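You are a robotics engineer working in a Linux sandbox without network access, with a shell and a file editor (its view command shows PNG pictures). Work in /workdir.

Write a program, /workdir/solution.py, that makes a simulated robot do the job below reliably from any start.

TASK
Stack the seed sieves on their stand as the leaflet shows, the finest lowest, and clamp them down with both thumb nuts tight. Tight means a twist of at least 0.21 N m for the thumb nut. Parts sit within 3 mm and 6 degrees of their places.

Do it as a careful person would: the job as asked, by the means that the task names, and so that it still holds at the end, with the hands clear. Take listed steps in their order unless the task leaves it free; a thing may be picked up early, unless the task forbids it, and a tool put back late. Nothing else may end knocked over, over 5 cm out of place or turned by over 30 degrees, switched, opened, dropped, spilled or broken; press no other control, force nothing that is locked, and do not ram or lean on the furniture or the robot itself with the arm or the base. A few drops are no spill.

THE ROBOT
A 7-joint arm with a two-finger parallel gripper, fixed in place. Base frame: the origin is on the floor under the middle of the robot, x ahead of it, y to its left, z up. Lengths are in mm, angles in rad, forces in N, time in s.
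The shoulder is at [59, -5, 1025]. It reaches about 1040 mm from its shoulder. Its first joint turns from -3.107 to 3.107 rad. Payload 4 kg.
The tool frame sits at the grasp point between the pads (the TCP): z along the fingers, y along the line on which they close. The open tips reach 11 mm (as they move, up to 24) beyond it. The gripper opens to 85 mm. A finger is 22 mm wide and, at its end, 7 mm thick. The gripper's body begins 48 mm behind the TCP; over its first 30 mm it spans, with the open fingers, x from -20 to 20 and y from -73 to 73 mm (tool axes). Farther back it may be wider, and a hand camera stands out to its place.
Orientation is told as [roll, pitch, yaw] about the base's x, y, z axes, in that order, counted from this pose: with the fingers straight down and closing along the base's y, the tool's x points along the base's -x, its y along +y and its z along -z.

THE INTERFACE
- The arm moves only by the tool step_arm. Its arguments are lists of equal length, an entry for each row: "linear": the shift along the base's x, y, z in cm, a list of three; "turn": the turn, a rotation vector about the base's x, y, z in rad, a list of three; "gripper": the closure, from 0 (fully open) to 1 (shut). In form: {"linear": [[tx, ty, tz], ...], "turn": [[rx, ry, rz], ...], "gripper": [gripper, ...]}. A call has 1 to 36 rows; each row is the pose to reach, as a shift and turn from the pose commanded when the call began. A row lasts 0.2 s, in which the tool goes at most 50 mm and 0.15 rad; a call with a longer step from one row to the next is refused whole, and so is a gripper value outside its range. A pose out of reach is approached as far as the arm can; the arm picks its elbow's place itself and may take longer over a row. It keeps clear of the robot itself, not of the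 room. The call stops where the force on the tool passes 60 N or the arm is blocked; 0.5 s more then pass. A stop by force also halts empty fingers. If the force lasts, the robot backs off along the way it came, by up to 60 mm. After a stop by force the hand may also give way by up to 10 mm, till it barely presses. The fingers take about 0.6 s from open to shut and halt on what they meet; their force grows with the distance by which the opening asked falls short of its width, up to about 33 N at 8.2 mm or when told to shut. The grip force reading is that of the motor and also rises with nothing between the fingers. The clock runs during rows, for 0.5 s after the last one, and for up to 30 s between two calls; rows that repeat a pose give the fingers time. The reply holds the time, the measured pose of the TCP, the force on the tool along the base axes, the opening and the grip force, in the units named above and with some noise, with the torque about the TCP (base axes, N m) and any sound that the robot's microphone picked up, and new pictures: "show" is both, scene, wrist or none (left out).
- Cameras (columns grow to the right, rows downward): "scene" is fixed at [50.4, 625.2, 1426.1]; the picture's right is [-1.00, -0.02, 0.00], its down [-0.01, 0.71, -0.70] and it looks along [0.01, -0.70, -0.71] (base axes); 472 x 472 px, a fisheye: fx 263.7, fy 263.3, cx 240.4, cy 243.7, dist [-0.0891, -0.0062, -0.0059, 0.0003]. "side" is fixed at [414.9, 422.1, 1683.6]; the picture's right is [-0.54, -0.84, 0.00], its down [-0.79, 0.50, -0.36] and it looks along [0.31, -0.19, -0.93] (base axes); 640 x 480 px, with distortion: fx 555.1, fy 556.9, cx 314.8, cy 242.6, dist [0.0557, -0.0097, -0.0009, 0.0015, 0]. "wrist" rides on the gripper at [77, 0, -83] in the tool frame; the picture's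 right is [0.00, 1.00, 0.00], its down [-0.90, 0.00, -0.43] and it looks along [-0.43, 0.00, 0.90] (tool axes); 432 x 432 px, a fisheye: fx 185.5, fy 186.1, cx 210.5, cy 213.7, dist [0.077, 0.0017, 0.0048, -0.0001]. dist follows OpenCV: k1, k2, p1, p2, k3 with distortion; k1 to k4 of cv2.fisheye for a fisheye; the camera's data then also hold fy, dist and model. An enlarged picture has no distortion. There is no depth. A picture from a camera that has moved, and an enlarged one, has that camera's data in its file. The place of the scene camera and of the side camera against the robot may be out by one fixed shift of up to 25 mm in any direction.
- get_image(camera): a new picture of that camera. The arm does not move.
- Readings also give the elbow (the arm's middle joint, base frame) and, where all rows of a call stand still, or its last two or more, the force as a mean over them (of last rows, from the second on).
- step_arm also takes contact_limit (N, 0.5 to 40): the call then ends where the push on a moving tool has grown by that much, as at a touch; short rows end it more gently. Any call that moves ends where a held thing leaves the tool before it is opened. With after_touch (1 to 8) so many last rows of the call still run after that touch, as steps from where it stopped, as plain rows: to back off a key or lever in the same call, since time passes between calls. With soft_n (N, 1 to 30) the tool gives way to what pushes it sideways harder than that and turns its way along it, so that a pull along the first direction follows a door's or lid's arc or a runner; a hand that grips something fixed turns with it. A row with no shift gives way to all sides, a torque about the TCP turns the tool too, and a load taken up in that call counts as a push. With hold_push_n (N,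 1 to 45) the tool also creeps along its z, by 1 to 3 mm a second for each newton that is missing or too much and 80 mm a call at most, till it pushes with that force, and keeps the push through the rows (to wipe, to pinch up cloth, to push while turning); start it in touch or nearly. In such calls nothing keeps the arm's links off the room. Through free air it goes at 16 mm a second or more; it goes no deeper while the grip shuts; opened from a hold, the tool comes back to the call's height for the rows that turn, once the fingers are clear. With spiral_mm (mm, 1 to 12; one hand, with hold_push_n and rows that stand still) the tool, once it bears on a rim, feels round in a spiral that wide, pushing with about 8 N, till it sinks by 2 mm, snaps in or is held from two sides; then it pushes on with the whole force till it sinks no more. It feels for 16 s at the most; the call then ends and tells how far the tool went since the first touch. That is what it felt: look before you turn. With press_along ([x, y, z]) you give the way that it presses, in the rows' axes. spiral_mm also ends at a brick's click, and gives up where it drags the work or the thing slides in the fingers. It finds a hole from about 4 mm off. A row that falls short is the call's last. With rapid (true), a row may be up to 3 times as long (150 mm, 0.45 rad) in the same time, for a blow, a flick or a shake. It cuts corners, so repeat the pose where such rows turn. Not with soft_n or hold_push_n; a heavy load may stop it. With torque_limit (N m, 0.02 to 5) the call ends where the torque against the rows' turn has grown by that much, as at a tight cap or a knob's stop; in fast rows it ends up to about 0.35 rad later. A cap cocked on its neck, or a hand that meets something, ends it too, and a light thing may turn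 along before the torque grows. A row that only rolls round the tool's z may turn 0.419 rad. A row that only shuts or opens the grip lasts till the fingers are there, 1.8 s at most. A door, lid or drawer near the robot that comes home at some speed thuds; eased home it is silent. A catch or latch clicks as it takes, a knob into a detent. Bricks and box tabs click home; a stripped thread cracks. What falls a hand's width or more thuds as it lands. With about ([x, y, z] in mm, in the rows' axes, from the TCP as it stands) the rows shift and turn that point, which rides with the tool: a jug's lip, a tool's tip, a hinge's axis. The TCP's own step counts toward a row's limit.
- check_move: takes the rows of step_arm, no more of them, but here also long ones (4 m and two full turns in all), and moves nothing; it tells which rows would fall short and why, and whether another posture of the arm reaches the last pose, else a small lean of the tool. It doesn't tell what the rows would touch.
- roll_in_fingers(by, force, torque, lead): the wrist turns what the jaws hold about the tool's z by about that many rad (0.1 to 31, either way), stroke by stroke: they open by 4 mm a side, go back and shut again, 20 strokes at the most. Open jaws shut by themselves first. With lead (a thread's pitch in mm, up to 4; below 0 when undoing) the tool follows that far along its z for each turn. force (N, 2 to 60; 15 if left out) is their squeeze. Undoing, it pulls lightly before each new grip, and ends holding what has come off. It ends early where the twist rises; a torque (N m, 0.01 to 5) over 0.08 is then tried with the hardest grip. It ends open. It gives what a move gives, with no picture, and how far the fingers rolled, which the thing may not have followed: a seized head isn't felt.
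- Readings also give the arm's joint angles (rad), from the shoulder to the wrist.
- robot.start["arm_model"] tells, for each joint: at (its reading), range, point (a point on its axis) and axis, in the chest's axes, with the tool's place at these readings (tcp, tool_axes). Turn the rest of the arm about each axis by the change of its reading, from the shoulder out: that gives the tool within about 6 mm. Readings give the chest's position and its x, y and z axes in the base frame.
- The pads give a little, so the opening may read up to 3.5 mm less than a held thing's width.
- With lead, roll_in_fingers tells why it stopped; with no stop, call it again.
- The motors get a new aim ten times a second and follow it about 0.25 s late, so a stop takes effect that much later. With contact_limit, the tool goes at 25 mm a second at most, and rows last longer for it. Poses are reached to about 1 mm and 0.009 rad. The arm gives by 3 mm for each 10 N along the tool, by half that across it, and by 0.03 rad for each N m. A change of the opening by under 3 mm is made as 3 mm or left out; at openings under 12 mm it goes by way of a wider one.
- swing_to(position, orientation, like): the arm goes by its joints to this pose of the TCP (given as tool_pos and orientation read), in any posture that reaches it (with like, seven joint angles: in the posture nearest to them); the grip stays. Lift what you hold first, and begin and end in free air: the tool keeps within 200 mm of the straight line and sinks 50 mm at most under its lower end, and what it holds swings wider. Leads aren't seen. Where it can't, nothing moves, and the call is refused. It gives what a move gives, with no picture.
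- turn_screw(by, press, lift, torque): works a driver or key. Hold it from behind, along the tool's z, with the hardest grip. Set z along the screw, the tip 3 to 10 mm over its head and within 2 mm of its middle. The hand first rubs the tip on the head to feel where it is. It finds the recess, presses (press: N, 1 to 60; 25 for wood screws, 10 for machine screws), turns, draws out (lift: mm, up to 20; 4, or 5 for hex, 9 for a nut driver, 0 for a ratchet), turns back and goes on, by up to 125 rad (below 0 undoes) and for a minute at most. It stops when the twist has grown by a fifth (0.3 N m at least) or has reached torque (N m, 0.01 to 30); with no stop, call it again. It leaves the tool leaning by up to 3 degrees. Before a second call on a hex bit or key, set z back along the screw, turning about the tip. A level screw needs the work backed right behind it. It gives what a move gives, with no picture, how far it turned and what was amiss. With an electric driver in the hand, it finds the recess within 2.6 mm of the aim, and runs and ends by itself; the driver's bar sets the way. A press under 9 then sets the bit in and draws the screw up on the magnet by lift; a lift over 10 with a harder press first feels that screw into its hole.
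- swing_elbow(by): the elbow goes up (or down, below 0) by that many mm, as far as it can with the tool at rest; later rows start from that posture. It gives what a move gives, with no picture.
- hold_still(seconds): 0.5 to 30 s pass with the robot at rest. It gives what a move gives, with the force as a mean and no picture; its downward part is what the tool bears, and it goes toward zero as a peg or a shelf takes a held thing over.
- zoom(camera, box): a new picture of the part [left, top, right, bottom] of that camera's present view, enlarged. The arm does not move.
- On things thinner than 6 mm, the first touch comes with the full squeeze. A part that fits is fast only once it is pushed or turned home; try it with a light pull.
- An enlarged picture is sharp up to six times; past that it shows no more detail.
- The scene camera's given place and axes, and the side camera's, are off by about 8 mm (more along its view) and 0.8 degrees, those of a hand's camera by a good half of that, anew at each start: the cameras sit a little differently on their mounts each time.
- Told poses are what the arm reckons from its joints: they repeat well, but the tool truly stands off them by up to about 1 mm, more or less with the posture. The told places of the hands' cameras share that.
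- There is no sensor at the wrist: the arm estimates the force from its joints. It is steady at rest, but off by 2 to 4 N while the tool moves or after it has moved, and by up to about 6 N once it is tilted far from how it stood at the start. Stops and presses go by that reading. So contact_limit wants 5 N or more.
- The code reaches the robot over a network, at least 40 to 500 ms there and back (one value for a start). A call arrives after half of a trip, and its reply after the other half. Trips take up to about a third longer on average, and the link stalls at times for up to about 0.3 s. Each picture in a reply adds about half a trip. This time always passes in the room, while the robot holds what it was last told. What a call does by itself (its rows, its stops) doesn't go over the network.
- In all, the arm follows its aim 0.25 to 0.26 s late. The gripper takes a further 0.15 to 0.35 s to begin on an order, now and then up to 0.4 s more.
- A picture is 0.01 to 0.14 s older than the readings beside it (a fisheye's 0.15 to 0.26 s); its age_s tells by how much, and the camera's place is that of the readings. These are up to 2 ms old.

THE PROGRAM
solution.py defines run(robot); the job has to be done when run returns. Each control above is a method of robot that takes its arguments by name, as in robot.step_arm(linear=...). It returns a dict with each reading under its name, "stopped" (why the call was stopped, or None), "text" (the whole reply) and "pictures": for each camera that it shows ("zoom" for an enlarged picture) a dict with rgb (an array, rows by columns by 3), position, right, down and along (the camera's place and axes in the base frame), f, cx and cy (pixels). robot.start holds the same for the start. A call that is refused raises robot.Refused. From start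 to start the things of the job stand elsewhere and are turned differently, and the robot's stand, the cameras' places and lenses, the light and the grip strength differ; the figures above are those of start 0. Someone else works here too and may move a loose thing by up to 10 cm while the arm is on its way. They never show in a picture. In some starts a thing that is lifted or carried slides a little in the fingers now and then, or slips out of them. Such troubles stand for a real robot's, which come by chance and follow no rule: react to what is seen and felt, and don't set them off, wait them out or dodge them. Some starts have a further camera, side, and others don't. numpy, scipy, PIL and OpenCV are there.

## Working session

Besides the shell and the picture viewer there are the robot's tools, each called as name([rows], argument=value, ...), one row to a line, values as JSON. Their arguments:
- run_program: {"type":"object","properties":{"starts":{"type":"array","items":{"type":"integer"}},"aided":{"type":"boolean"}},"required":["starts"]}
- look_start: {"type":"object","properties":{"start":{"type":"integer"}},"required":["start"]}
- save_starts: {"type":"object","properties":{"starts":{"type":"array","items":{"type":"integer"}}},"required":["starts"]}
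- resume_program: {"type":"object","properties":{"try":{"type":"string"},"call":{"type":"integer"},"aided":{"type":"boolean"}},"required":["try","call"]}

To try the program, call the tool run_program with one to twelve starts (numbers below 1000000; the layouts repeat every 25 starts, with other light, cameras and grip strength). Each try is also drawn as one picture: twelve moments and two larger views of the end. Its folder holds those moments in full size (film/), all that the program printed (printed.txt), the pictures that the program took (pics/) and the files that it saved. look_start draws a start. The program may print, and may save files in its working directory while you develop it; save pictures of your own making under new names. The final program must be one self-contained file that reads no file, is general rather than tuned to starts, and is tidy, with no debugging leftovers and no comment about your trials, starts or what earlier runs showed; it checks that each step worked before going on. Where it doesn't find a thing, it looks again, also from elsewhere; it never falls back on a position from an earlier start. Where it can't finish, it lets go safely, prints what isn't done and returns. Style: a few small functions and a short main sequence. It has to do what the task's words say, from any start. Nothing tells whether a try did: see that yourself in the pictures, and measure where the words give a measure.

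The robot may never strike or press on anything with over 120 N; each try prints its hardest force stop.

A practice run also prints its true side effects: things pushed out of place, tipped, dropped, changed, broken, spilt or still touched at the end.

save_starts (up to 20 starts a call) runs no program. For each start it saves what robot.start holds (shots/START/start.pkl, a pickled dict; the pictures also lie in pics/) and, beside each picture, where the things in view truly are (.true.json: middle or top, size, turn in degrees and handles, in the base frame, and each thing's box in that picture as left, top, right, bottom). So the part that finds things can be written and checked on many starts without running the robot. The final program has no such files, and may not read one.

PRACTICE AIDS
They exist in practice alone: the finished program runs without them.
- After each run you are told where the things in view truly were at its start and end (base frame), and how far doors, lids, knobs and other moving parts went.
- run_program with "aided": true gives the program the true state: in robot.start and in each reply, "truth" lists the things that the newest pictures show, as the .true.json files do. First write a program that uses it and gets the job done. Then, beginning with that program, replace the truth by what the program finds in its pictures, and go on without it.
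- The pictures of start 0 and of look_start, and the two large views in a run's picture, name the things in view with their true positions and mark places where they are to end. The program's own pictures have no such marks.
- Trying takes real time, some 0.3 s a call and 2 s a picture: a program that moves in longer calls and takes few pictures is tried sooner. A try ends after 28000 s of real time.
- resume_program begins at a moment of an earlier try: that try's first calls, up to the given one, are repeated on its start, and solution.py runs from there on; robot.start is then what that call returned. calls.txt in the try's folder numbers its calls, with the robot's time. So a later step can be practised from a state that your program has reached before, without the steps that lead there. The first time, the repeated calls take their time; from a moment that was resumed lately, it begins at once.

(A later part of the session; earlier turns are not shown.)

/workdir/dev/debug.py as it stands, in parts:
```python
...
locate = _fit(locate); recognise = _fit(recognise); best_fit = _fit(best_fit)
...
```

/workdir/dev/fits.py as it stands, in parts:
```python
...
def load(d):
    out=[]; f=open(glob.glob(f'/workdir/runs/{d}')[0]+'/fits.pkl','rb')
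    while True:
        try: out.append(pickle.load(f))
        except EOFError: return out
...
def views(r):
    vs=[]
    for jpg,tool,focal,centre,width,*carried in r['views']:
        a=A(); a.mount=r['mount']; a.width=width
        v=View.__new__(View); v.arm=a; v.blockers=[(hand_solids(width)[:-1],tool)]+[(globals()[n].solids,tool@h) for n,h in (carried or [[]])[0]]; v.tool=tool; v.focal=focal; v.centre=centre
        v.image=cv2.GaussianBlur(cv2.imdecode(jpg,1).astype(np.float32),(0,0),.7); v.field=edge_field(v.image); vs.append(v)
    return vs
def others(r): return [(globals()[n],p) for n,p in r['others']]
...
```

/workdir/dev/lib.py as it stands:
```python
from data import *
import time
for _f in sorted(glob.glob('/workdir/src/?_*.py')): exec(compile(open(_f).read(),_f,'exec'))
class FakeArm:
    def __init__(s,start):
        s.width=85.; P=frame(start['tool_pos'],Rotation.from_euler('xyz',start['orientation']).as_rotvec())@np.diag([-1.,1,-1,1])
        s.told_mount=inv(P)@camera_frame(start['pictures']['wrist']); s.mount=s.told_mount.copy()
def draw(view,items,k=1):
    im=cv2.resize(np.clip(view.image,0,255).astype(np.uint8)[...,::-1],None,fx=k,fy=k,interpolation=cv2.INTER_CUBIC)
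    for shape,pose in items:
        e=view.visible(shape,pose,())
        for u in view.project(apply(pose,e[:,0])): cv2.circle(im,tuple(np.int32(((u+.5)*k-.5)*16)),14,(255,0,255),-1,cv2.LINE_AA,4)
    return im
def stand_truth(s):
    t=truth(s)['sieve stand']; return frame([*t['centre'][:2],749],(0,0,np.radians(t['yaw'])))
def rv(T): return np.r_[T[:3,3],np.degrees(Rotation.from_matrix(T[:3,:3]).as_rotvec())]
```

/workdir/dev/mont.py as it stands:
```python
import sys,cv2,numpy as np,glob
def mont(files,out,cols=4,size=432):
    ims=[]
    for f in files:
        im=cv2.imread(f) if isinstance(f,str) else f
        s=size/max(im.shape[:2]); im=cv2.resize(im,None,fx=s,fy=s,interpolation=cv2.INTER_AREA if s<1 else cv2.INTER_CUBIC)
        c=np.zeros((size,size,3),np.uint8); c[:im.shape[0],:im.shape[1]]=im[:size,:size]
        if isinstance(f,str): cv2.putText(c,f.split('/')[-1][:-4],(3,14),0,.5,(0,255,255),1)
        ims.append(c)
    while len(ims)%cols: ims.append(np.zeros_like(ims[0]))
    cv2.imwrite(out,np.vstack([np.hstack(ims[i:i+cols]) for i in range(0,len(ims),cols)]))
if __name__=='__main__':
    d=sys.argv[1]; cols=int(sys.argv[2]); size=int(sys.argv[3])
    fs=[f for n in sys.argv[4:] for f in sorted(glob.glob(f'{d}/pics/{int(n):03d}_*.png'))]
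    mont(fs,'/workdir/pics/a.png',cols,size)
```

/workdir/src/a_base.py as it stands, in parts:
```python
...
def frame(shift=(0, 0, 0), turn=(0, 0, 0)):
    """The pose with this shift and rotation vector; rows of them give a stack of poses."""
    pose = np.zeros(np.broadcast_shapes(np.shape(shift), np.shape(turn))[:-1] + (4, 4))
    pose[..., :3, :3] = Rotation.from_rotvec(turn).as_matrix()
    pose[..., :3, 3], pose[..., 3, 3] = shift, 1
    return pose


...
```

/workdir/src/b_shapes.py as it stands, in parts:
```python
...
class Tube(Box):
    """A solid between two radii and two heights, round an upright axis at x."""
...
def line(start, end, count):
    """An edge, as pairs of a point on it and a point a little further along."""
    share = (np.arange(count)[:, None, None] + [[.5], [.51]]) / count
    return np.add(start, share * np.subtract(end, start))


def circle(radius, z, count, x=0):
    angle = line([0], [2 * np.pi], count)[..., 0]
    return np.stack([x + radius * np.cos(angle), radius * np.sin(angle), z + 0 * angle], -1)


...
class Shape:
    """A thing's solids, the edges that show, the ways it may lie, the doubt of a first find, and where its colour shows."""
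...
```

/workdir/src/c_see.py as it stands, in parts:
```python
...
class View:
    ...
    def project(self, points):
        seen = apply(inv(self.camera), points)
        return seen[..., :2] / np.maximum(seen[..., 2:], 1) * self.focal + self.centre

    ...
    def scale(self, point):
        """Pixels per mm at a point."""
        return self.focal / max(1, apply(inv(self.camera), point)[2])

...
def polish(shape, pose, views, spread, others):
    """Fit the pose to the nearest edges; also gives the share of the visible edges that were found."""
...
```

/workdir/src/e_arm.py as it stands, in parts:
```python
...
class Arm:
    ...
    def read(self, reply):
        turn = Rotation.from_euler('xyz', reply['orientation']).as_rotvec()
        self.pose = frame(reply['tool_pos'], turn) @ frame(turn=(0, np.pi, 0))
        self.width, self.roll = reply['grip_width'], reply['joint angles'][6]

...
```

```bash
cd /workdir && cat src/h_work.py dev/debug.py dev/sumlog.py
```

```text
# ---------------------------------------------------------------- the work

TRIES = 8
TIGHT = (.24, .33)  # N m: the twist that counts as tight, and a last pull beyond it


def crowding(tool, solids, clouds):
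    """A cost that grows steeply as the hand's solids come near any of these clouds of points."""
    clouds = [apply(inv(tool), cloud) for cloud in clouds if len(cloud)]
    return sum((4 / max(.1, 1.5 + min(solid.gap(cloud) for solid in solids))) ** 2 for cloud in clouds)


def around(clouds, pose, radius, flare=0):
    """The clouds' points inside an upright cone over a pose."""
    return [cloud[norm(cloud[:, :2] - pose[:2, 3], axis=1) < radius + flare * (cloud[:, 2] - pose[2, 3])] for cloud in clouds]


class Job(Bench):
    """The handling of the parts."""

    def choose(self, options, part, width, limit):
        """The cheapest of these (cost, tool pose, ...) that is in reach and has room on its way down, or None."""
        arm, solids = self.arm, hand_solids(width + SPARE)
        tips = solids[:4] + hand_solids(width)[:4]
        options = [(cost + 2 * tilt(tool) + 6 * abs(tool[2, 1]) + .3 * arm.twist(tool), tool, *rest) for cost, tool, *rest in options
                   if tool[2, 2] < -np.cos(.7) and arm.twist(tool) < 2.3 and arm.reaches(tool)]
        clouds = [apply(pose, shape.points) for shape, pose in self.things(part) + [(BOARD, self.board), (AROUND_BOARD, self.board)]]
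        best, choice, nearby = np.inf, None, {}
        for cost, tool, *rest in sorted(options, key=lambda option: option[0]):
            cell = tuple(np.round(tool[:3, 3], -1))
            if cost < best and cell not in nearby:
                nearby[cell] = around(clouds, frame(cell), width / 2 + 40)
            if cost < best and crowding(tool, tips, nearby[cell]) < min(limit, best - cost):
                close, (bend, top) = around(clouds, tool, 100, 1.5), self.way_up(tool)
                poses = [tool, *np.linspace(bend, top, 5)[1:-1]] if distance(bend, top) > 10 else [tool]
                squeeze = max(crowding(pose, solids + tips, close) for pose in poses)
                if squeeze < min(limit, best - cost):
                    best, choice = cost + squeeze, (tool, *rest)
        return choice

    def approach(self, tool, short):
        """Go over a pose and come down to so many mm above it."""
        self.travel(tool)
        bend, top = self.way_up(tool)
        if distance(bend, top) > 10 and distance(bend, tool) > short:
            self.arm.descend(bend)
        self.arm.descend(self.arm.near(raised(tool, short)))

    def plan_pick(self, part):
        for width in sorted({hold.width for hold in part.kind.holds}, reverse=True):
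            options = [(hold.cost, part.pose @ turn @ hold.tool, hold) for turn, hold in product(part.kind.turns, part.kind.holds)
                       if hold.width == width]
            choice = self.choose(options, part, width, 20)
            if choice:
                return choice

    def pick(self, part):
        """Lift a part; tells whether the hold is square."""
        arm, choice = self.arm, self.plan_pick(part)
        if not choice:
            raise Trouble('the hand cannot get at it')
        tool, hold = choice
        arm.grip(hold.width + SPARE)
        self.approach(tool, 40)
        pose, fit = locate(part.shape, part.pose, [self.look(part.pose, part.shape.size + 15)], (1, 1, 1, .03, .03, .01), self.things(part))
        if fit < .4 or norm((pose - part.pose)[:2, 3]) > 4:
            raise Trouble('it is not where it was')
        arm.follow(raised(tool, 0 if hold.square else -4), rows=20, contact_limit=6)
        if arm.pose[2, 3] > tool[2, 3] + 4:
            raise Trouble('something is in the way')
        self.held = inv(hold.tool) if hold.square else inv(arm.pose) @ part.pose
        arm.grip(0)
        if abs(arm.width - hold.width) > 5:
            arm.grip(hold.width + SPARE)
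            raise Trouble('the fingers did not take it')
        self.load, part.handled = part, True
        self.rise()
        return hold.square

    def release(self):
        """Open the fingers and draw them back."""
        arm, part = self.arm, self.load
        part.pose, self.load = arm.pose @ self.held, None
        arm.grip(arm.width + SPARE)
        arm.follow(arm.near(arm.pose @ frame((0, 0, -15))))
        self.rise()

    def spots(self, part):
        """The points of the board that are clearest of everything and easy to reach, with their costs."""
        points = np.concatenate([apply(pose, shape.points) for shape, pose in self.things(part) + [(BOARD, self.board)]])
        points, size = points[points[:, 2] > self.board[2, 3] + 3], part.shape.size
        spots = apply(self.board, list(product(np.linspace(size - 255, 255 - size, 15), np.linspace(size - 140, 60, 7), [0])))
        rooms = [norm(points[:, :2] - spot[:2], axis=1).min() - size for spot in spots]
        spots = [(100 / room + norm(spot - self.arm.pose[:3, 3]) / 300, spot) for room, spot in zip(rooms, spots)
                 if room > 4 and self.arm.reaches(tool_frame(spot + [0, 0, 100], 0), 30)]
        return sorted(spots, key=lambda spot: spot[0])[:8]

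    def plan_park(self, part):
        options, spots = [], self.spots(part)
        leans = [(0, pitch, 0) for pitch in np.linspace(-.6, .6, 13)] + [(roll, 0, 0) for roll in (-.66, -.3, .3, .66)]
        for spin, lean in product(spins(12), leans):
            tool = spin @ tool_frame((0, 0, 0), 0, lean)
            pose = tool @ self.held
            foot = [*pose[:2, 3], apply(pose, part.shape.points)[:, 2].min() - 2]
            options += [(cost + 20 * tilt(pose), frame(spot - foot) @ tool) for cost, spot in spots]
        return self.choose(options, part, self.arm.width, 5)

    def park(self, part):
        """Set the part down on the board, to be taken afresh."""
        choice = self.plan_park(part)
        if not choice:
            raise Trouble('there is no room to put it down')
        self.approach(choice[0], 12)
        self.arm.follow(raised(choice[0], -10), rows=20, contact_limit=6)
        self.release()
        part.pose = level(part.pose)
        part.pose[2, 3] = self.board[2, 3] - part.shape.points[:, 2].min()

    def seat(self, part, spin):
        """Lower the part into its seat; where it stands on an edge, try a little to the side."""
        arm, clear = self.arm, part.kind.entry + 3
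        self.check_stand()
        arm.descend(raised(self.target(part) @ spin @ inv(self.held), clear + 5))
        self.inspect_load()
        for nudge in (0, 0, 0), (1.2, 0, 0), (-1.2, 0, 0), (0, 1.2, 0), (0, -1.2, 0), (2.4, 0, 0), (-2.4, 0, 0):
            goal = self.target(part) @ spin @ frame(nudge)
            tool = goal @ inv(self.held)
            arm.settle(raised(tool, clear))
            arm.follow(raised(tool, -2), rows=20, contact_limit=6)
            self.inspect_load()
            if (arm.pose @ self.held - goal)[2, 3] < .4 * part.kind.entry:
                return self.release()
            arm.move(raised(arm.pose, clear))
        raise Trouble('it does not go into its seat')

    def plan_seat(self, part):
        options = [(0, self.target(part) @ turn @ inv(self.held), turn) for turn in part.kind.turns]
        return self.choose(options, part, self.arm.width, 1.6)

    def put(self, part):
        """Put the part in its place if the hold allows it, else down on the board."""
        self.inspect_load()
        choice = self.plan_seat(part)
        if not choice:
            return self.park(part)
        self.travel(choice[0])
        self.seat(part, choice[1])

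    def tighten(self, nut):
        """Screw a nut down until the twist rises."""
        arm, height = self.arm, (nut.pose - self.stand @ nut.place)[2, 3] + 19
        arm.grip(nut.kind.width + 14)
        self.travel(tool_frame(nut.pose[:3, 3], arm.bearing(nut.pose)))
        self.check_stand()
        tool = tool_frame(apply(self.stand @ nut.place, [0, 0, height]), arm.bearing(nut.pose))
        arm.descend(tool)
        arm.settle(tool)
        for _ in range(6):
            stopped = arm.do(arm.robot.roll_in_fingers, by=20, force=15, torque=TIGHT[0], lead=1.25)
            if stopped:
                break
        if 'twist' not in str(stopped):
            raise Trouble(stopped or 'it does not come tight')
        arm.do(arm.robot.roll_in_fingers, by=1, force=60, torque=TIGHT[1], lead=1.25)
        nut.pose = self.stand @ nut.place

    def draw_stand_near(self):
        """Where the upright hand would not reach a stud, draw the stand a little closer by that post."""
        arm = self.arm
        for post in (self.stand @ frame((x, 0, 0), (0, 0, np.pi * (x < 0))) for x in STUDS):
            top = tool_frame(apply(post, [0, 0, 215]), 0)
            if arm.reaches(top):
                continue
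            pull = arm.near(top, 15)[:3, 3] - top[:3, 3]
            pull = frame(pull * min(1, 45 / norm(pull)))
            tools = [post @ frame((0, 0, 130), (0, -lean, 0)) @ tool_frame((0, 0, 18), 0) for lean in np.arange(0, .6, .02)]
            tool = next((tool for tool in tools if arm.reaches(tool, 8)), tools[-1])
            arm.grip(34)
            self.travel(tool)
            arm.descend(tool)
            arm.grip(0)
            arm.follow(pull @ tool, rows=20)
            arm.grip(34)
            self.stand = frame((arm.pose - tool)[:3, 3] * [1, 1, 0]) @ self.stand
            self.rise()
            self.check_stand()

    def recover(self):
        """Get clear, find everything again and put down what is still in the fingers."""
        self.arm.grip(self.arm.opening)
        if not self.arm.holds():
            self.load = None
            self.arm.grip(max(self.arm.opening, 40))
        self.rise()
        self.survey()
        if self.load:
            self.park(self.load)

    def advance(self, part):
        """Look where a part is, and do the next thing that it needs."""
        self.inspect(part)
        if not self.seated(part, part.kind.proud):
            if part.kind is BARS and not part.handled:
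                self.draw_stand_near()
            if self.pick(part):
                self.put(part)
            else:
                self.park(part)
        else:
            if part.kind is NUTS:
                self.tighten(part)
                self.inspect(part)
            part.done = self.seated(part)

    def fit(self, part):
        """Bring a part to its place, starting afresh after any trouble."""
        lost = part.pose is None
        for _ in range(TRIES):
            try:
                if lost:
                    self.recover()
                lost = False
                self.advance(part)
            except Trouble as why:
                print(f'{part.name}: {why}')
                lost = True
            if part.done:
                return
        raise Trouble(f'the {part.name} did not get to its place')


def run(robot):
    job = Job(Arm(robot))
    try:
        job.find_board()
        for part in job.parts:
            job.fit(part)
        print('The sieves are stacked and both thumb nuts are tight.')
    except Trouble as why:
        print(f'Stopped: {why}. Not done:', ', '.join(part.name for part in job.parts if not part.done))


# ---- development log
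import pickle as _pk, time as _time, traceback as _tb
np.set_printoptions(suppress=True, precision=1, linewidth=200)
_ALL = open('all.txt', 'w'); _LOG = open('log.txt', 'w'); _REC = open('fits.pkl', 'wb'); _S = dict(n=0, pic=0, clock=0, truth=[], last={}, label='', k=0)
_NAMES = {id(globals()[n]): n for n in 'PAN SIEVE LID NUT BAR STAND BOARD'.split()}
def _log(*a): print(f"[{_S['n']:3d} {_S['clock']:5.0f}]", *a, file=_LOG, flush=True)
def _rv(T): return np.r_[T[:3, 3], np.degrees(Rotation.from_matrix(T[:3, :3]).as_rotvec())]
class _Robot:
    def __init__(s, r): s._r = r; s.start = r.start; s.Refused = r.Refused
    def __getattr__(s, name):
        def call(**kw):
            r = getattr(s._r, name)(**kw); _S['n'] += 1; _S['clock'] = r.get('clock', _S['clock'])
            print(_S['n'], _S['clock'], _S['label'], name, len(kw.get('linear', [])), np.multiply(kw['linear'][-1], 10) if 'linear' in kw else '', *[r.get(k) for k in ('tool_pos', 'orientation', 'ft_force', 'torque', 'grip_width', 'joint angles', 'stopped')], file=_ALL, flush=True)
            if r.get('truth'): _S['truth'] = r['truth']
            if 'tool_pos' in r: _S['last'] = r
            if r.get('stopped') or r.get('heard') or name == 'roll_in_fingers':
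                _log('   ', name, (r.get('stopped') or '')[:70], r.get('heard', ''), r.get('fingers rolled', ''), r.get('tool_pos'), 'F', r.get('ft_force'), 'w', r.get('grip_width'))
            return r
        return call
def _err(pose):
    T = [t for t in _S['truth'] if 'tilt' in t and 'centre' in t and t['name'] not in ('sieve stand', 'sieve board')]
    if not T: return ''
    t = min(T, key=lambda t: norm(pose[:3, 3] - t['centre']))
    return f"err {pose[:3, 3] - t['centre']} true tilt {t['tilt']} {t['name']}"
def _fit(f):
    def g(shape, guess, views, *a):
        _S['k'] += 1
        try: pose, q = f(shape, guess, views, *a)
        finally: _S['k'] -= 1
        if _S['k'] == 0 and _S['label'] not in ('survey', 'calibrate'):
            _S['pic'] += 1
            if isinstance(guess, list): guess = guess[0]
            _log(f"  fit#{_S['pic']}", _S['label'], _NAMES[id(shape)], f'q {q:.2f} moved', _rv(inv(guess) @ pose), f'tilt {np.degrees(tilt(pose)):.1f}', '' if shape is STAND else _err(pose))
            others = a[0] if f.__name__ == 'recognise' else a[1]
            _pk.dump(dict(i=_S['pic'], label=_S['label'], shape=_NAMES[id(shape)], guess=guess, pose=pose, q=q, mount=views[0].arm.mount, truth=_S['truth'],
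                          spread=None if f.__name__ == 'recognise' else a[0], others=[(_NAMES[id(s)], p) for s, p in others],
                          views=[(v.jpg, v.tool, v.focal, v.centre, v.width, v.carried) for v in views]), _REC); _REC.flush()
        return pose, q
    return g
locate = _fit(locate); recognise = _fit(recognise); best_fit = _fit(best_fit)
_vi = View.__init__
def _vinit(s, picture, arm, carried):
    _vi(s, picture, arm, carried); s.width = arm.width; s.carried = [(_NAMES[id(a)], b) for a, b in carried]
    s.jpg = cv2.imencode('.jpg', picture['rgb'], [1, 97, cv2.IMWRITE_JPEG_SAMPLING_FACTOR, cv2.IMWRITE_JPEG_SAMPLING_FACTOR_444])[1]
View.__init__ = _vinit
def _hook(name):
    f = getattr(Job, name)
    def g(self, *a):
        old, _S['label'] = _S['label'], name; t = _time.process_time()
        if name in ('advance', 'park', 'tighten', 'recover'): _log(name.upper(), *[p.name for p in a], 'j', np.round(_S['last'].get('joint angles', []), 1))
        try: r = f(self, *a)
        except Trouble as e:
            if not getattr(e, 'told', 0): e.told = 1; _log('!!! TROUBLE in', name, e)
            raise
        finally: _S['label'] = old
        if name == 'calibrate': _log('mount', _rv(inv(self.arm.told_mount) @ self.arm.mount), 'stand', _rv(self.stand))
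        if name == 'survey':
            _log(f'survey {_time.process_time() - t:.0f}s', [(p.name[:5], None if p.pose is None else p.pose[:3, 3].round().tolist()) for p in self.loose()])
        if name == 'plan_pick' and r: _log('  hold', _rv(r[1].tool @ frame(turn=(np.pi, 0, 0))), 'flat', r[1].square, r[1].width, 'tool', r[0][:3, 3], np.degrees(tilt(r[0])).round(1), f'{_time.process_time() - t:.0f}s')
        if name == 'plan_park' and r: _log('  park', r[0][:3, 3], 'tool tilt', np.degrees(tilt(r[0])).round(), 'part tilt', np.degrees(tilt(r[0] @ self.held)).round())
        if name == 'pick': _log('  width', self.arm.width, 'force', _S['last'].get('grasp_force'))
        if name == 'inspect': _log('  off place', (inv(self.stand @ a[0].place) @ a[0].pose)[:3, 3])
        if name == 'inspect_load': _log('  over target', (inv(self.target(self.load)) @ self.arm.pose @ self.held)[:3, 3], 'F', _S['last'].get('ft_force'))
        return r
    setattr(Job, name, g)
for _n in 'advance park tighten recover calibrate survey plan_pick plan_park pick inspect inspect_load check_stand seat draw_stand_near find_board put'.split(): _hook(_n)
_ov = Job.overview
def _overview(s):
    views = _ov(s); _S['pic'] += 1; _log(f"  overview#{_S['pic']}")
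    _pk.dump(dict(i=_S['pic'], label='overview', board=s.board, stand=s.stand, load=s.load and s.load.name, held=s.held, mount=s.arm.mount, truth=_S['truth'],
                  parts=[(p.pose, p.handled, p.done) for p in s.parts], views=[(v.jpg, v.tool, v.focal, v.centre, v.width, v.carried) for v in views]), _REC); _REC.flush()
    return views
Job.overview = _overview
_sc = Job.scan
def _scan(s, views):
    r = _sc(s, views); _pk.dump(dict(i=-_S['pic'], label='scan', board=s.board, stand=s.stand, mount=s.arm.mount), _REC); return r
Job.scan = _scan
_move = Arm.move
def _mv(s, goal, **k):
    try: _move(s, goal, **k)
    except Trouble as e:
        if 'short' in str(e): _log('SHORT', goal[:3, 3], s.pose[:3, 3], np.degrees(tilt(goal)).round(), _S['last']['joint angles'], _S['last']['text'][:300].replace('\n', ' '))
        raise
Arm.move = _mv
_run = run
def run(robot):
    try: _run(_Robot(robot))
    except Exception: _log(_tb.format_exc()); raise
    _log('END cpu', round(_time.process_time()))
import sys,glob,re
import numpy as np
for d in sorted(sum([glob.glob(f'/workdir/runs/{a}') for a in sys.argv[1:]],[])):
    L=open(d+'/log.txt').read().splitlines()
    print('==',d.split('/')[-1], L[-1][:40])
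    qs={}; cur=''
    for l in L:
        m=re.search(r'fit#(\d+) (\w+) (\w+) q ([\d.]+)',l)
        if 'ADVANCE' in l: cur=l.split('ADVANCE')[1].split(' j ')[0].strip()
        if m:
            q=float(m[4]); e=re.search(r'err \[(.*?)\]',l)
            e=np.array(e[1].split(),float) if e else np.zeros(3)
            if q<.62 or np.abs(e[:2]).max()>1.8 or abs(e[2])>2.8: print('  ',l[:170])
        elif re.search('TROUBLE|PARK|Traceback|Error|flat False',l): print('  ',cur,l[:170])
        elif 'roll_in' in l: qs.setdefault(cur[:6],[]).append(re.sub(r'the twist at the wrist rose to the torque asked for','T',l.split('roll_in_fingers')[1].split('[')[0]).split())
        elif re.search(r'\]\s+(step_arm|swing)',l) and 'changed by as much' not in l: print('  ',cur,l[:200])
    print('   rolls',{k:' | '.join(' '.join(x) for x in v) for k,v in qs.items()})
```

```bash
cd /workdir && ls runs | awk -F_ '{print $1}' | uniq -c | tr '\n' ' '; echo; grep -l "" runs/01[5-9]_*/log.txt | while read f; do grep -H -E "left the tool|not in the fingers" $f | cut -c1-150 | head -3; done | sed 's#runs/##; s#/log.txt##' | head -60; ls runs/019_start174; cat only.sh; cat dev/fits.py dev/rerec.py
```

```text
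      1 002       1 004       1 005       1 006       1 007       1 008       1 009       1 010       1 011       1 012       2 013      12 014      12 015       2 016      12 017       6 018       6 019 
016_start101:[ 66   105]     step_arm stopped in row 5: the held thing left the tool; the commanded pose is    [603.7, 273.9, 939.0] F [0
016_start101:[ 66   105] !!! TROUBLE in pick stopped in row 5: the held thing left the tool; the commanded pose is now the measured one
017_start102:[257   444]     step_arm stopped in row 5: the held thing left the tool; the commanded pose is    [652.2, -5.6, 938.1] F [1.
017_start102:[257   444] !!! TROUBLE in pick stopped in row 5: the held thing left the tool; the commanded pose is now the measured one
017_start102:[349   630]     step_arm stopped in row 4: the held thing left the tool; the commanded pose is    [639.8, 315.3, 887.7] F [0
017_start106:[106   158]     step_arm stopped in row 6: the held thing left the tool; the commanded pose is  thud  [609.5, 191.6, 964.6] 
017_start106:[106   158] !!! TROUBLE in pick stopped in row 6: the held thing left the tool; the commanded pose is now the measured one
017_start107:[310   568]     step_arm stopped in row 7: the held thing left the tool; the commanded pose is  thud  [566.0, -177.6, 982.8]
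017_start107:[310   568] !!! TROUBLE in pick stopped in row 7: the held thing left the tool; the commanded pose is now the measured one
017_start107:[351   638]     step_arm stopped in row 5: the held thing left the tool; the commanded pose is    [553.7, -168.3, 930.3] F [
017_start110:[353   844]     step_arm stopped in row 4: the held thing left the tool; the commanded pose is    [759.8, 141.8, 897.2] F [-
017_start110:[353   844] !!! TROUBLE in pick stopped in row 4: the held thing left the tool; the commanded pose is now the measured one
017_start111:[128   273]     step_arm stopped in row 4: the held thing left the tool; the commanded pose is    [657.0, 493.2, 873.1] F [0
017_start111:[128   273] !!! TROUBLE in pick stopped in row 4: the held thing left the tool; the commanded pose is now the measured one
017_start115:[ 67   116]     step_arm stopped in row 7: the held thing left the tool; the commanded pose is  thud  [219.2, -380.0, 991.0]
017_start115:[ 67   116] !!! TROUBLE in pick stopped in row 7: the held thing left the tool; the commanded pose is now the measured one
017_start115:[168   311]     step_arm stopped in row 4: the held thing left the tool; the commanded pose is    [87.5, -461.6, 914.4] F [3
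017_start117:[247   515]     step_arm stopped in row 2: the held thing left the tool; the commanded pose is    [828.1, 93.2, 777.0] F [-0
019_start165:[481  1078]     step_arm stopped in row 2: the held thing left the tool; the commanded pose is    [265.8, -481.7, 982.6] F [
019_start165:[481  1078] !!! TROUBLE in pick stopped in row 2: the held thing left the tool; the commanded pose is now the measured one
019_start165:[524  1135]     step_arm stopped in row 2: the held thing left the tool; the commanded pose is    [272.6, -475.7, 982.3] F [
019_start174:[367   884]     step_arm stopped in row 5: the held thing left the tool; the commanded pose is  thud  [538.1, 424.0, 982.7] 
019_start174:[367   884] !!! TROUBLE in put stopped in row 5: the held thing left the tool; the commanded pose is now the measured one
019_start174:[470  1063]     step_arm stopped in row 2: the held thing left the tool; the commanded pose is    [665.9, 269.8, 982.3] F [0
all.txt
calls.txt
film
film.png
fits.pkl
log.txt
pics
printed.txt
solution.py
#!/bin/sh
cd /workdir; cat src/?_*.py dev/debug.py dev/only.py > solution.py; echo "ONLY = '$*'.split()" >> solution.py; python -m py_compile solution.py
from lib import *
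import pickle,sys
from mont import mont
def load(d):
    out=[]; f=open(glob.glob(f'/workdir/runs/{d}')[0]+'/fits.pkl','rb')
    while True:
        try: out.append(pickle.load(f))
        except EOFError: return out
class A: pass
def views(r):
    vs=[]
    for jpg,tool,focal,centre,width,*carried in r['views']:
        a=A(); a.mount=r['mount']; a.width=width
        v=View.__new__(View); v.arm=a; v.blockers=[(hand_solids(width)[:-1],tool)]+[(globals()[n].solids,tool@h) for n,h in (carried or [[]])[0]]; v.tool=tool; v.focal=focal; v.centre=centre
        v.image=cv2.GaussianBlur(cv2.imdecode(jpg,1).astype(np.float32),(0,0),.7); v.field=edge_field(v.image); vs.append(v)
    return vs
def others(r): return [(globals()[n],p) for n,p in r['others']]
if __name__=='__main__':
    ims=[]
    for a in sys.argv[3:]:
        d,ii=a.split(':'); R={r['i']:r for r in load('*'+d)}
        for i in ii.split(','):
            r=R[int(i)]
            for v in views(r):
                im=draw(v,[(globals()[r['shape']],r['pose'])]); cv2.putText(im,f"{d[-3:]}#{i} q{r['q']:.2f}",(3,18),0,.6,(0,255,255),2); ims.append(im)
    mont(ims,'/workdir/pics/a.png',int(sys.argv[1]),int(sys.argv[2]))
from fits import *
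from multiprocessing import Pool
def err(r,pose):
    T=[t for t in r['truth'] if 'tilt' in t and t['name'] not in ('sieve stand','sieve board')]
    t=min(T,key=lambda t:norm(pose[:3,3]-t['centre'])); return pose[:3,3]-t['centre'],t['tilt']
def one(a):
    d,i=a; r=RS[d][i]; vs=views(r); sh=globals()[r['shape']]; t=time.time()
    pose,q=recognise(sh,r['guess'],vs,others(r),.75)
    e0,tt=err(r,r['pose']); e1,_=err(r,pose)
    return f"{d[-3:]}#{r['i']} {r['shape']} true {tt}: q {r['q']:.2f} {e0.round(1)} {np.degrees(tilt(r['pose'])):.0f} -> {q:.2f} {e1.round(1)} {np.degrees(tilt(pose)):.0f}  {time.time()-t:.0f}s"
RS={d:[r for r in load(d) if r['label']=='inspect' and r['shape'] in sys.argv[1]] for d in sys.argv[2:]}
with Pool(2) as p: print('\n'.join(p.map(one,[(d,i) for d in RS for i in range(len(RS[d]))],1)))
```

```bash
cd /workdir && export OMP_NUM_THREADS=1 OPENBLAS_NUM_THREADS=1 && grep -E "NUT" runs/019_start174/log.txt | cut -c1-170 | head -30; cat dev/lib.py dev/mont.py | head -60; nproc
```

```text
[306   573]   fit#51 inspect NUT q 0.62 moved [-0.  -0.3 -1.2 -1.3 -0.4  0.7] tilt 0.8 err [-0.5 -0.5 -0.3] true tilt 0 thumb nut
[310   590]   fit#52 pick NUT q 0.79 moved [0.1 0.1 1.4 0.4 1.1 3.2] tilt 0.8 err [-0.3 -0.6  1.1] true tilt 0 thumb nut
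[314   599]   fit#53 inspect_load NUT q 0.75 moved [-0.4 -0.3  0.1 -0.  -0.1  2.9] tilt 0.5 err [-1.1 -1.1 -0.3] true tilt 0 thumb nut
[320   604]   fit#55 inspect_load NUT q 0.80 moved [-0.3  0.3  0.4  0.2 -0.1  1.4] tilt 0.3 err [ 0.1 -0.7  0. ] true tilt 1 thumb nut
[325   612]   fit#56 inspect_load NUT q 0.82 moved [-0.6  0.3  0.4  0.   0.1  0.2] tilt 0.2 err [-0.6 -0.5  0.4] true tilt 0 thumb nut
[334   625]   fit#57 inspect NUT q 0.69 moved [-0.7 -0.2 -0.2 -0.3  0.1  0.2] tilt 0.4 err [-0.4 -0.9 -0.4] true tilt 0 thumb nut
[351   839]   fit#59 inspect NUT q 0.65 moved [-0.2 -0.1  0.4 -0.7  0.1  0.5] tilt 0.7 err [ 0.2 -0.5  0.6] true tilt 0 thumb nut
[357   853]   fit#60 inspect NUT q 0.71 moved [-0.1  0.5 -0.2 -1.8  3.3  5.1] tilt 52.0 err [ 0.2 -0.7 -0.8] true tilt 52 thumb nut
[362   873]   fit#61 pick NUT q 0.79 moved [ 1.2  1.3  1.3  0.4 -0.1  0.8] tilt 52.3 err [ 0.4 -0.5  1.4] true tilt 52 thumb nut
[366   882]   fit#62 inspect_load NUT q 0.74 moved [-0.2 -0.1 -1.2 -0.   0.1 -0.4] tilt 51.7 err [-0.4 -0.6 -0.4] true tilt 52 thumb nut
[403   942]   fit#64 inspect NUT q 0.58 moved [ 0.1  0.1 -0.7 -2.4 -2.6 -2.9] tilt 3.6 err [-0.  -0.9 -2.9] true tilt 180 thumb nut
[408   959]   fit#65 pick NUT q 0.69 moved [-0.3  0.1 -1.1  1.8  2.8  1.7] tilt 0.3 err [-0.  -0.6 -4. ] true tilt 180 thumb nut
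[413   970]   fit#66 inspect_load NUT q 0.62 moved [ 0.1  0.1 -1.4 -0.3 -2.6  0.6] tilt 0.6 err [-0.1 -0.9 -4.4] true tilt 180 thumb nut
[419   976]   fit#68 inspect_load NUT q 0.66 moved [-0.4  0.1  1.4  0.2  0.3  1.2] tilt 0.2 err [-1.  -0.5 -4. ] true tilt 179 thumb nut
[425   986]   fit#69 inspect_load NUT q 0.52 moved [-0.5  0.   0.5  0.2 -0.2  0.5] tilt 0.4 err [-0.5 -0.8 -3.9] true tilt 179 thumb nut
[434  1000]   fit#70 inspect NUT q 0.62 moved [-0.1 -0.2 -8.6 -0.  -0.6  1. ] tilt 0.9 err [ 0.1 -0.6 -3. ] true tilt 180 thumb nut
[438  1010]   fit#71 pick NUT q 0.61 moved [-0.1 -0.1 -0.5 -0.1  0.6 -0.9] tilt 0.3 err [ 0.1 -0.7 -3.5] true tilt 180 thumb nut
[442  1018]   fit#72 inspect_load NUT q 0.67 moved [-1.  -0.1 -0.9  0.2  1.6 -0.7] tilt 1.0 err [-0.8 -1.  -3.5] true tilt 180 thumb nut
[448  1022]   fit#74 inspect_load NUT q 0.61 moved [-0.8 -0.1  0.1 -0.2  0.1  0.1] tilt 0.1 err [-0.2 -0.6 -4.3] true tilt 179 thumb nut
[454  1031]   fit#75 inspect_load NUT q 0.54 moved [-1.   0.1  0.   0.1 -0.  -1.1] tilt 0.1 err [-0.7 -1.3 -4.4] true tilt 179 thumb nut
[463  1045]   fit#76 inspect NUT q 0.55 moved [ 0.5  0.2 -9.7  1.6 -1.8  0.1] tilt 2.6 err [-0.4 -0.7 -3.2] true tilt 180 thumb nut
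[467  1055]   fit#77 pick NUT q 0.65 moved [-0.4 -0.  -0.8 -1.6  1.9 -0.6] tilt 0.1 err [-0.7 -0.8 -4.1] true tilt 180 thumb nut
[506  1121]   fit#79 inspect NUT q 0.57 moved [ 0.6 -0.2 -0.7  0.5 -7.7  1. ] tilt 2.4 err [-0.1 -0.9 -2.8] true tilt 180 thumb nut
[510  1131]   fit#80 pick NUT q 0.73 moved [-0.2  0.1 -0.4 -1.1  1.5  1.7] tilt 0.5 err [-0.3 -0.9 -3.3] true tilt 180 thumb nut
[514  1139]   fit#81 inspect_load NUT q 0.57 moved [-0.7  0.2  0.  -1.5  2.3 -1.1] tilt 0.6 err [ 0.2 -0.9 -4.2] true tilt 180 thumb nut
[520  1143]   fit#83 inspect_load NUT q 0.63 moved [-0.4  0.4  0.4 -0.1  0.2  0.6] tilt 0.2 err [-0.2 -0.5 -3.6] true tilt 179 thumb nut
[526  1152]   fit#84 inspect_load NUT q 0.49 moved [-0.6  0.   0.7 -0.4  0.1 -0.9] tilt 0.0 err [-0.4 -0.7 -3.8] true tilt 179 thumb nut
[568  1218]   fit#86 inspect NUT q 0.54 moved [ 0.3  0.8 -3.   0.3 -3.8  1.8] tilt 3.9 err [ 0.7 -0.4 -2.4] true tilt 180 thumb nut
[572  1234]   fit#87 pick NUT q 0.64 moved [-1.1 -0.4 -1.2  0.7  2.2  0.6] tilt 1.9 err [ 0.5 -1.4 -3.6] true tilt 180 thumb nut
[576  1243]   fit#88 inspect_load NUT q 0.59 moved [-1.   0.5 -1.4  0.7  0.6 -2.6] tilt 3.6 err [ 0.1 -0.1 -4.3] true tilt 180 thumb nut
from data import *
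import time
for _f in sorted(glob.glob('/workdir/src/?_*.py')): exec(compile(open(_f).read(),_f,'exec'))
class FakeArm:
    def __init__(s,start):
        s.width=85.; P=frame(start['tool_pos'],Rotation.from_euler('xyz',start['orientation']).as_rotvec())@np.diag([-1.,1,-1,1])
        s.told_mount=inv(P)@camera_frame(start['pictures']['wrist']); s.mount=s.told_mount.copy()
def draw(view,items,k=1):
    im=cv2.resize(np.clip(view.image,0,255).astype(np.uint8)[...,::-1],None,fx=k,fy=k,interpolation=cv2.INTER_CUBIC)
    for shape,pose in items:
        e=view.visible(shape,pose,())
        for u in view.project(apply(pose,e[:,0])): cv2.circle(im,tuple(np.int32(((u+.5)*k-.5)*16)),14,(255,0,255),-1,cv2.LINE_AA,4)
    return im
def stand_truth(s):
    t=truth(s)['sieve stand']; return frame([*t['centre'][:2],749],(0,0,np.radians(t['yaw'])))
def rv(T): return np.r_[T[:3,3],np.degrees(Rotation.from_matrix(T[:3,:3]).as_rotvec())]
import sys,cv2,numpy as np,glob
def mont(files,out,cols=4,size=432):
    ims=[]
    for f in files:
        im=cv2.imread(f) if isinstance(f,str) else f
        s=size/max(im.shape[:2]); im=cv2.resize(im,None,fx=s,fy=s,interpolation=cv2.INTER_AREA if s<1 else cv2.INTER_CUBIC)
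        c=np.zeros((size,size,3),np.uint8); c[:im.shape[0],:im.shape[1]]=im[:size,:size]
        if isinstance(f,str): cv2.putText(c,f.split('/')[-1][:-4],(3,14),0,.5,(0,255,255),1)
        ims.append(c)
    while len(ims)%cols: ims.append(np.zeros_like(ims[0]))
    cv2.imwrite(out,np.vstack([np.hstack(ims[i:i+cols]) for i in range(0,len(ims),cols)]))
if __name__=='__main__':
    d=sys.argv[1]; cols=int(sys.argv[2]); size=int(sys.argv[3])
    fs=[f for n in sys.argv[4:] for f in sorted(glob.glob(f'{d}/pics/{int(n):03d}_*.png'))]
    mont(fs,'/workdir/pics/a.png',cols,size)
1
```

```bash
cd /workdir/dev && export OMP_NUM_THREADS=1 OPENBLAS_NUM_THREADS=1 && cat > raw.py <<'E'
from fits import *
ims=[]
for a in sys.argv[3:]:
    d,ii=a.split(':'); R={r['i']:r for r in load('*'+d)}
    for i in ii.split(','):
        r=R[int(i)]
        for v,raw in zip(views(r),r['views']):
            im=cv2.imdecode(raw[0],1)[...,::-1]
            c=v.project(r['pose'][:3,3]); h=int(v.scale(r['pose'][:3,3])*(globals()[r['shape']].size+6))
            im=cv2.getRectSubPix(np.ascontiguousarray(im),(2*h,2*h),tuple(map(float,c)))
            im=cv2.resize(im,(400,400),interpolation=cv2.INTER_CUBIC)
            cv2.putText(im,f"{d[-3:]}#{i} q{r['q']:.2f} {2*h}px",(3,18),0,.6,(0,255,255),2); ims.append(im)
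mont(ims,'/workdir/pics/a.png',int(sys.argv[1]),int(sys.argv[2]))
E
python raw.py 4 300 019_start174:51,52,64,65,70,71; python -c "import os;print(os.cpu_count(), len(os.sched_getaffinity(0)))"
```

```text
2 2
```

View /workdir/pics/a.png

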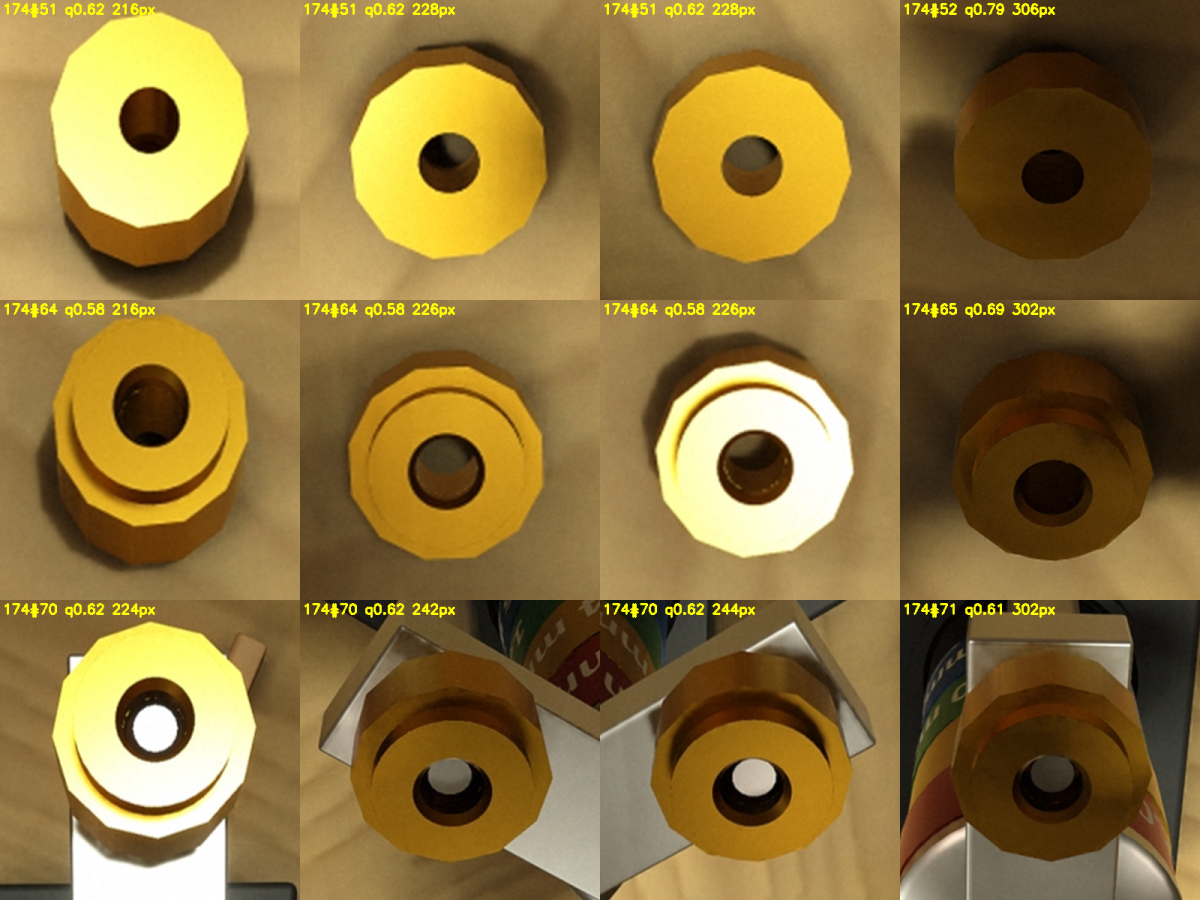

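```bash
cd /workdir/dev && export OMP_NUM_THREADS=1 OPENBLAS_NUM_THREADS=1 && cp -r ../src ../src_v2 && cat > nutdim.py <<'E'
from fits import *
def polygon(r,z,n=3):
    c=circle(r,z,12)[:,0]; return np.concatenate([line(c[i-1],c[i],n) for i in range(12)])
def model(p):
    R,h,rc,hb,zs=p
    return Shape([Tube((4.2,13.4),(zs,8)),Tube((5,10),(-8,zs))],[polygon(R,8),circle(h,8,28),polygon(R,zs),circle(rc,-8,28),circle(hb,-8,24)],(),(3,3,3,.25,.25,.15))
R={r['i']:r for r in load('019_start174')}
p=np.array([14,4.2,10.3,5.2,-4.4]); sh=model(p)
recs=[]
for i in (51,52,53,57,59,60,61,64,65,66,70,71,76,77,79,80):
    r=R[i]; vs=views(r); out=[]
    for flip in (0,np.pi):
        g=r['pose']@frame((0,0,3.6*(flip>0)),(flip,0,0)); pose,q=locate(sh,g,vs,sh.doubt,others(r)); out.append((q,pose))
    print(i,len(vs),'old %.2f'%r['q'],[round(o[0],2) for o in out])
    q,pose=max(out,key=lambda o:o[0]); recs.append((vs,pose,others(r)))
# dimensions: per view free pose
for k,steps in enumerate([np.arange(13.6,14.5,.1),np.arange(3.9,4.6,.1),np.arange(9.7,11,.15),np.arange(4.8,5.7,.1),np.arange(-5.2,-3,.3)]):
    res=[]
    for v in steps:
        pp=p.copy(); pp[k]=v; s=model(pp)
        res.append(np.mean([polish(s,pose,vs,np.array([1,1,1,.03,.03,.05]),o)[1] for vs,pose,o in recs]))
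    print(k,[(round(a,2),round(b,3)) for a,b in zip(steps.tolist(),np.array(res).tolist())]); p[k]=steps[np.argmax(res)]
print(p)
E
timeout 570 python nutdim.py; cd ..; grep -h "  width" runs/01[4-9]*/log.txt | awk '{print int($NF)}' | sort -n | uniq -c | tr '\n' ';'
```

```text
51 3 old 0.62 [np.float64(0.56), np.float64(0.36)]
52 1 old 0.79 [np.float64(0.86), np.float64(0.47)]
53 1 old 0.75 [np.float64(0.79), np.float64(0.49)]
57 3 old 0.69 [np.float64(0.69), np.float64(0.4)]
59 3 old 0.65 [np.float64(0.7), np.float64(0.44)]
60 3 old 0.71 [np.float64(0.57), np.float64(0.39)]
61 1 old 0.79 [np.float64(0.72), np.float64(0.38)]
64 3 old 0.58 [np.float64(0.59), np.float64(0.48)]
65 1 old 0.69 [np.float64(0.62), np.float64(0.63)]
66 1 old 0.62 [np.float64(0.62), np.float64(0.64)]
70 3 old 0.62 [np.float64(0.61), np.float64(0.51)]
71 1 old 0.61 [np.float64(0.71), np.float64(0.6)]
76 3 old 0.55 [np.float64(0.54), np.float64(0.47)]
77 1 old 0.65 [np.float64(0.57), np.float64(0.59)]
79 3 old 0.57 [np.float64(0.6), np.float64(0.5)]
80 1 old 0.73 [np.float64(0.68), np.float64(0.58)]
0 [(13.6, 0.613), (13.7, 0.623), (13.8, 0.64), (13.9, 0.654), (14.0, 0.654), (14.1, 0.645), (14.2, 0.602), (14.3, 0.545), (14.4, 0.516), (14.5, 0.481)]
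1 [(3.9, 0.586), (4.0, 0.602), (4.1, 0.63), (4.2, 0.654), (4.3, 0.659), (4.4, 0.642), (4.5, 0.607)]
2 [(9.7, 0.647), (9.85, 0.645), (10.0, 0.653), (10.15, 0.654), (10.3, 0.659), (10.45, 0.661), (10.6, 0.659), (10.75, 0.676), (10.9, 0.68)]
3 [(4.8, 0.653), (4.9, 0.653), (5.0, 0.657), (5.1, 0.661), (5.2, 0.68), (5.3, 0.68), (5.4, 0.687), (5.5, 0.674), (5.6, 0.665), (5.7, 0.66)]
4 [(-5.2, 0.639), (-4.9, 0.651), (-4.6, 0.676), (-4.3, 0.689), (-4.0, 0.69), (-3.7, 0.667), (-3.4, 0.647), (-3.1, 0.629)]
[13.9  4.3 10.9  5.4 -4. ]
      1 2;      5 21;     15 22;      5 23;     22 24;     16 25;      2 26;      7 27;     11 28;      3 29;     15 30;      4 31;      6 32;     19 33;      8 34;     11 35;      2 36;      9 39;      4 40;      7 41;      3 42;     10 43;      6 44;
```

```bash
cd /workdir/dev && export OMP_NUM_THREADS=1 OPENBLAS_NUM_THREADS=1 && cat >> fits.py <<'E'
E
python - <<'E'
import re
s=open('fits.py').read()
s=s.replace("def views(r):","def views(r,scale=None):").replace("        v.image=cv2.GaussianBlur(cv2.imdecode(jpg,1).astype(np.float32)","""        raw=cv2.imdecode(jpg,1)
        if scale and v.scale(r['pose'][:3,3])>scale:
            k=int(len(raw)*scale/v.scale(r['pose'][:3,3]))/len(raw); raw=cv2.resize(raw,None,fx=k,fy=k,interpolation=cv2.INTER_AREA); v.focal*=k; v.centre=(centre+.5)*k-.5
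        v.image=cv2.GaussianBlur(raw.astype(np.float32)""")
open('fits.py','w').write(s)
E
cat > nut2.py <<'E'
from fits import *
from multiprocessing import Pool
def polygon(r,z,n=3):
    c=circle(r,z,12)[:,0]; return np.concatenate([line(c[i-1],c[i],n) for i in range(12)])
S=[Tube((4.3,13.4),(-4,8)),Tube((5.4,10.9),(-8,-4))]
under=[circle(11,-8,28),circle(5.4,-8,28)]
M={'round':Shape(S,[circle(13.7,8,36),circle(4.3,8,28),circle(13.7,-4,28)]+under,(),(3,3,3,.25,.25,.001)),
   'gon':Shape(S,[polygon(14,8),circle(4.3,8,28),polygon(14,-4)]+under,(),(3,3,3,.25,.25,.15))}
R={('174',r['i']):r for r in load('019_start174')}; R.update({('165',r['i']):r for r in load('019_start165')}); R.update({('172',r['i']):r for r in load('019_start172')})
keys=[k for k,r in R.items() if r['label']=='inspect' and r['shape']=='NUT']
keys=[k for k in keys if k[0]=='174'][:9]+[k for k in keys if k[0]=='165'][:6]+[k for k in keys if k[0]=='172'][:6]
def one(k):
    r=R[k]; T=[t for t in r['truth'] if t['name']=='thumb nut']; t=min(T,key=lambda t:norm(r['pose'][:3,3]-t['centre']))
    line_=f"{k} true {t['tilt']:3d} old {r['q']:.2f} {(r['pose'][:3,3]-t['centre']).round(1)}"
    for scale in (3,2):
      vs=views(r,scale)
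      for n,sh in M.items():
        out=[locate(sh,r['pose']@frame((0,0,4*(flip>0)),(flip,0,0)),vs,sh.doubt,others(r)) for flip in (0,np.pi)]
        pose=max(out,key=lambda o:o[1])[0]
        line_+=f" | {n[0]}{scale} {out[0][1]:.2f} {out[1][1]:.2f} z{(pose[2,3]-t['centre'][2]):+.1f}"
    return line_
with Pool(2) as p: print('\n'.join(p.map(one,keys,1)))
E
timeout 570 python nut2.py
```

```text
('174', 51) true   0 old 0.62 [-0.5 -0.5 -0.3] | r3 0.78 0.47 z-0.3 | g3 0.76 0.50 z-0.4 | r2 0.94 0.55 z-0.3 | g2 0.94 0.57 z-0.3
('174', 57) true   0 old 0.69 [-0.4 -0.9 -0.4] | r3 0.82 0.49 z-0.4 | g3 0.82 0.52 z-0.4 | r2 0.84 0.51 z-0.4 | g2 0.85 0.53 z-0.4
('174', 59) true   0 old 0.65 [ 0.2 -0.5  0.6] | r3 0.85 0.49 z+0.5 | g3 0.87 0.54 z+0.5 | r2 0.89 0.57 z+0.5 | g2 0.90 0.60 z+0.5
('174', 60) true  52 old 0.71 [ 0.2 -0.7 -0.8] | r3 0.77 0.33 z-0.8 | g3 0.78 0.34 z-0.8 | r2 0.91 0.44 z-0.7 | g2 0.89 0.43 z-0.8
('174', 64) true 180 old 0.58 [-0.  -0.9 -2.9] | r3 0.72 0.69 z-3.0 | g3 0.74 0.70 z-3.1 | r2 0.79 0.78 z-3.0 | g2 0.80 0.79 z-3.1
('174', 70) true 180 old 0.62 [ 0.1 -0.6 -3. ] | r3 0.64 0.73 z+0.9 | g3 0.66 0.77 z+0.9 | r2 0.67 0.82 z+0.9 | g2 0.67 0.84 z+0.9
('174', 76) true 180 old 0.55 [-0.4 -0.7 -3.2] | r3 0.63 0.69 z+0.6 | g3 0.64 0.72 z+0.6 | r2 0.67 0.81 z+0.6 | g2 0.68 0.82 z+0.6
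('174', 79) true 180 old 0.57 [-0.1 -0.9 -2.8] | r3 0.63 0.73 z+0.9 | g3 0.65 0.75 z+0.9 | r2 0.66 0.83 z+0.9 | g2 0.66 0.85 z+0.9
('174', 86) true 180 old 0.54 [ 0.7 -0.4 -2.4] | r3 0.63 0.65 z+0.2 | g3 0.65 0.65 z+0.1 | r2 0.77 0.77 z-3.1 | g2 0.80 0.77 z-3.2
('165', 53) true   0 old 0.46 [0.7 1.6 0.4] | r3 0.57 0.34 z-0.0 | g3 0.56 0.34 z-0.1 | r2 0.71 0.44 z-0.2 | g2 0.71 0.45 z-0.2
('165', 55) true   0 old 0.59 [0.7 1.5 1.7] | r3 0.68 0.39 z+1.6 | g3 0.68 0.42 z+1.6 | r2 0.78 0.50 z+1.6 | g2 0.78 0.50 z+1.6
('165', 61) true   0 old 0.51 [1.5 1.  0.9] | r3 0.62 0.41 z+0.6 | g3 0.60 0.43 z+0.7 | r2 0.71 0.45 z+0.4 | g2 0.71 0.46 z+0.4
('165', 63) true   0 old 0.48 [1.3 2.  0.5] | r3 0.67 0.40 z+0.4 | g3 0.68 0.45 z+0.5 | r2 0.83 0.49 z+0.4 | g2 0.84 0.52 z+0.4
('165', 65) true   0 old 0.63 [ 1.4  2.  -0.1] | r3 0.78 0.39 z-0.1 | g3 0.82 0.40 z-0.0 | r2 0.82 0.42 z+0.1 | g2 0.89 0.44 z+0.0
('165', 67) true   0 old 0.57 [1.4 1.7 1.4] | r3 0.64 0.38 z+0.8 | g3 0.68 0.43 z+1.0 | r2 0.76 0.41 z+0.4 | g2 0.81 0.44 z+0.2
('172', 54) true   0 old 0.72 [-0.7 -1.1 -0.4] | r3 0.88 0.48 z-0.5 | g3 0.90 0.53 z-0.5 | r2 0.94 0.56 z-0.4 | g2 0.94 0.59 z-0.5
('172', 60) true   0 old 0.53 [-0.4  0.9  0.7] | r3 0.69 0.40 z-0.0 | g3 0.70 0.45 z-0.0 | r2 0.82 0.47 z-0.0 | g2 0.80 0.49 z-0.0
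('172', 62) true   0 old 0.57 [-0.6 -0.3  0.5] | r3 0.71 0.46 z+0.3 | g3 0.71 0.47 z+0.2 | r2 0.84 0.51 z+0.2 | g2 0.84 0.56 z+0.1
('172', 63) true   0 old 0.69 [-1.1 -0.3 -1.1] | r3 0.75 0.43 z-0.8 | g3 0.77 0.45 z-0.8 | r2 0.89 0.52 z-0.8 | g2 0.90 0.56 z-0.8
('172', 69) true   0 old 0.44 [-1.2  0.3 -0.3] | r3 0.67 0.41 z-0.4 | g3 0.68 0.43 z-0.4 | r2 0.87 0.51 z-0.5 | g2 0.86 0.54 z-0.5
('172', 71) true   0 old 0.64 [-1.2  0.2 -0.1] | r3 0.77 0.46 z-0.2 | g3 0.77 0.52 z-0.2 | r2 0.87 0.53 z-0.3 | g2 0.87 0.56 z-0.2
```

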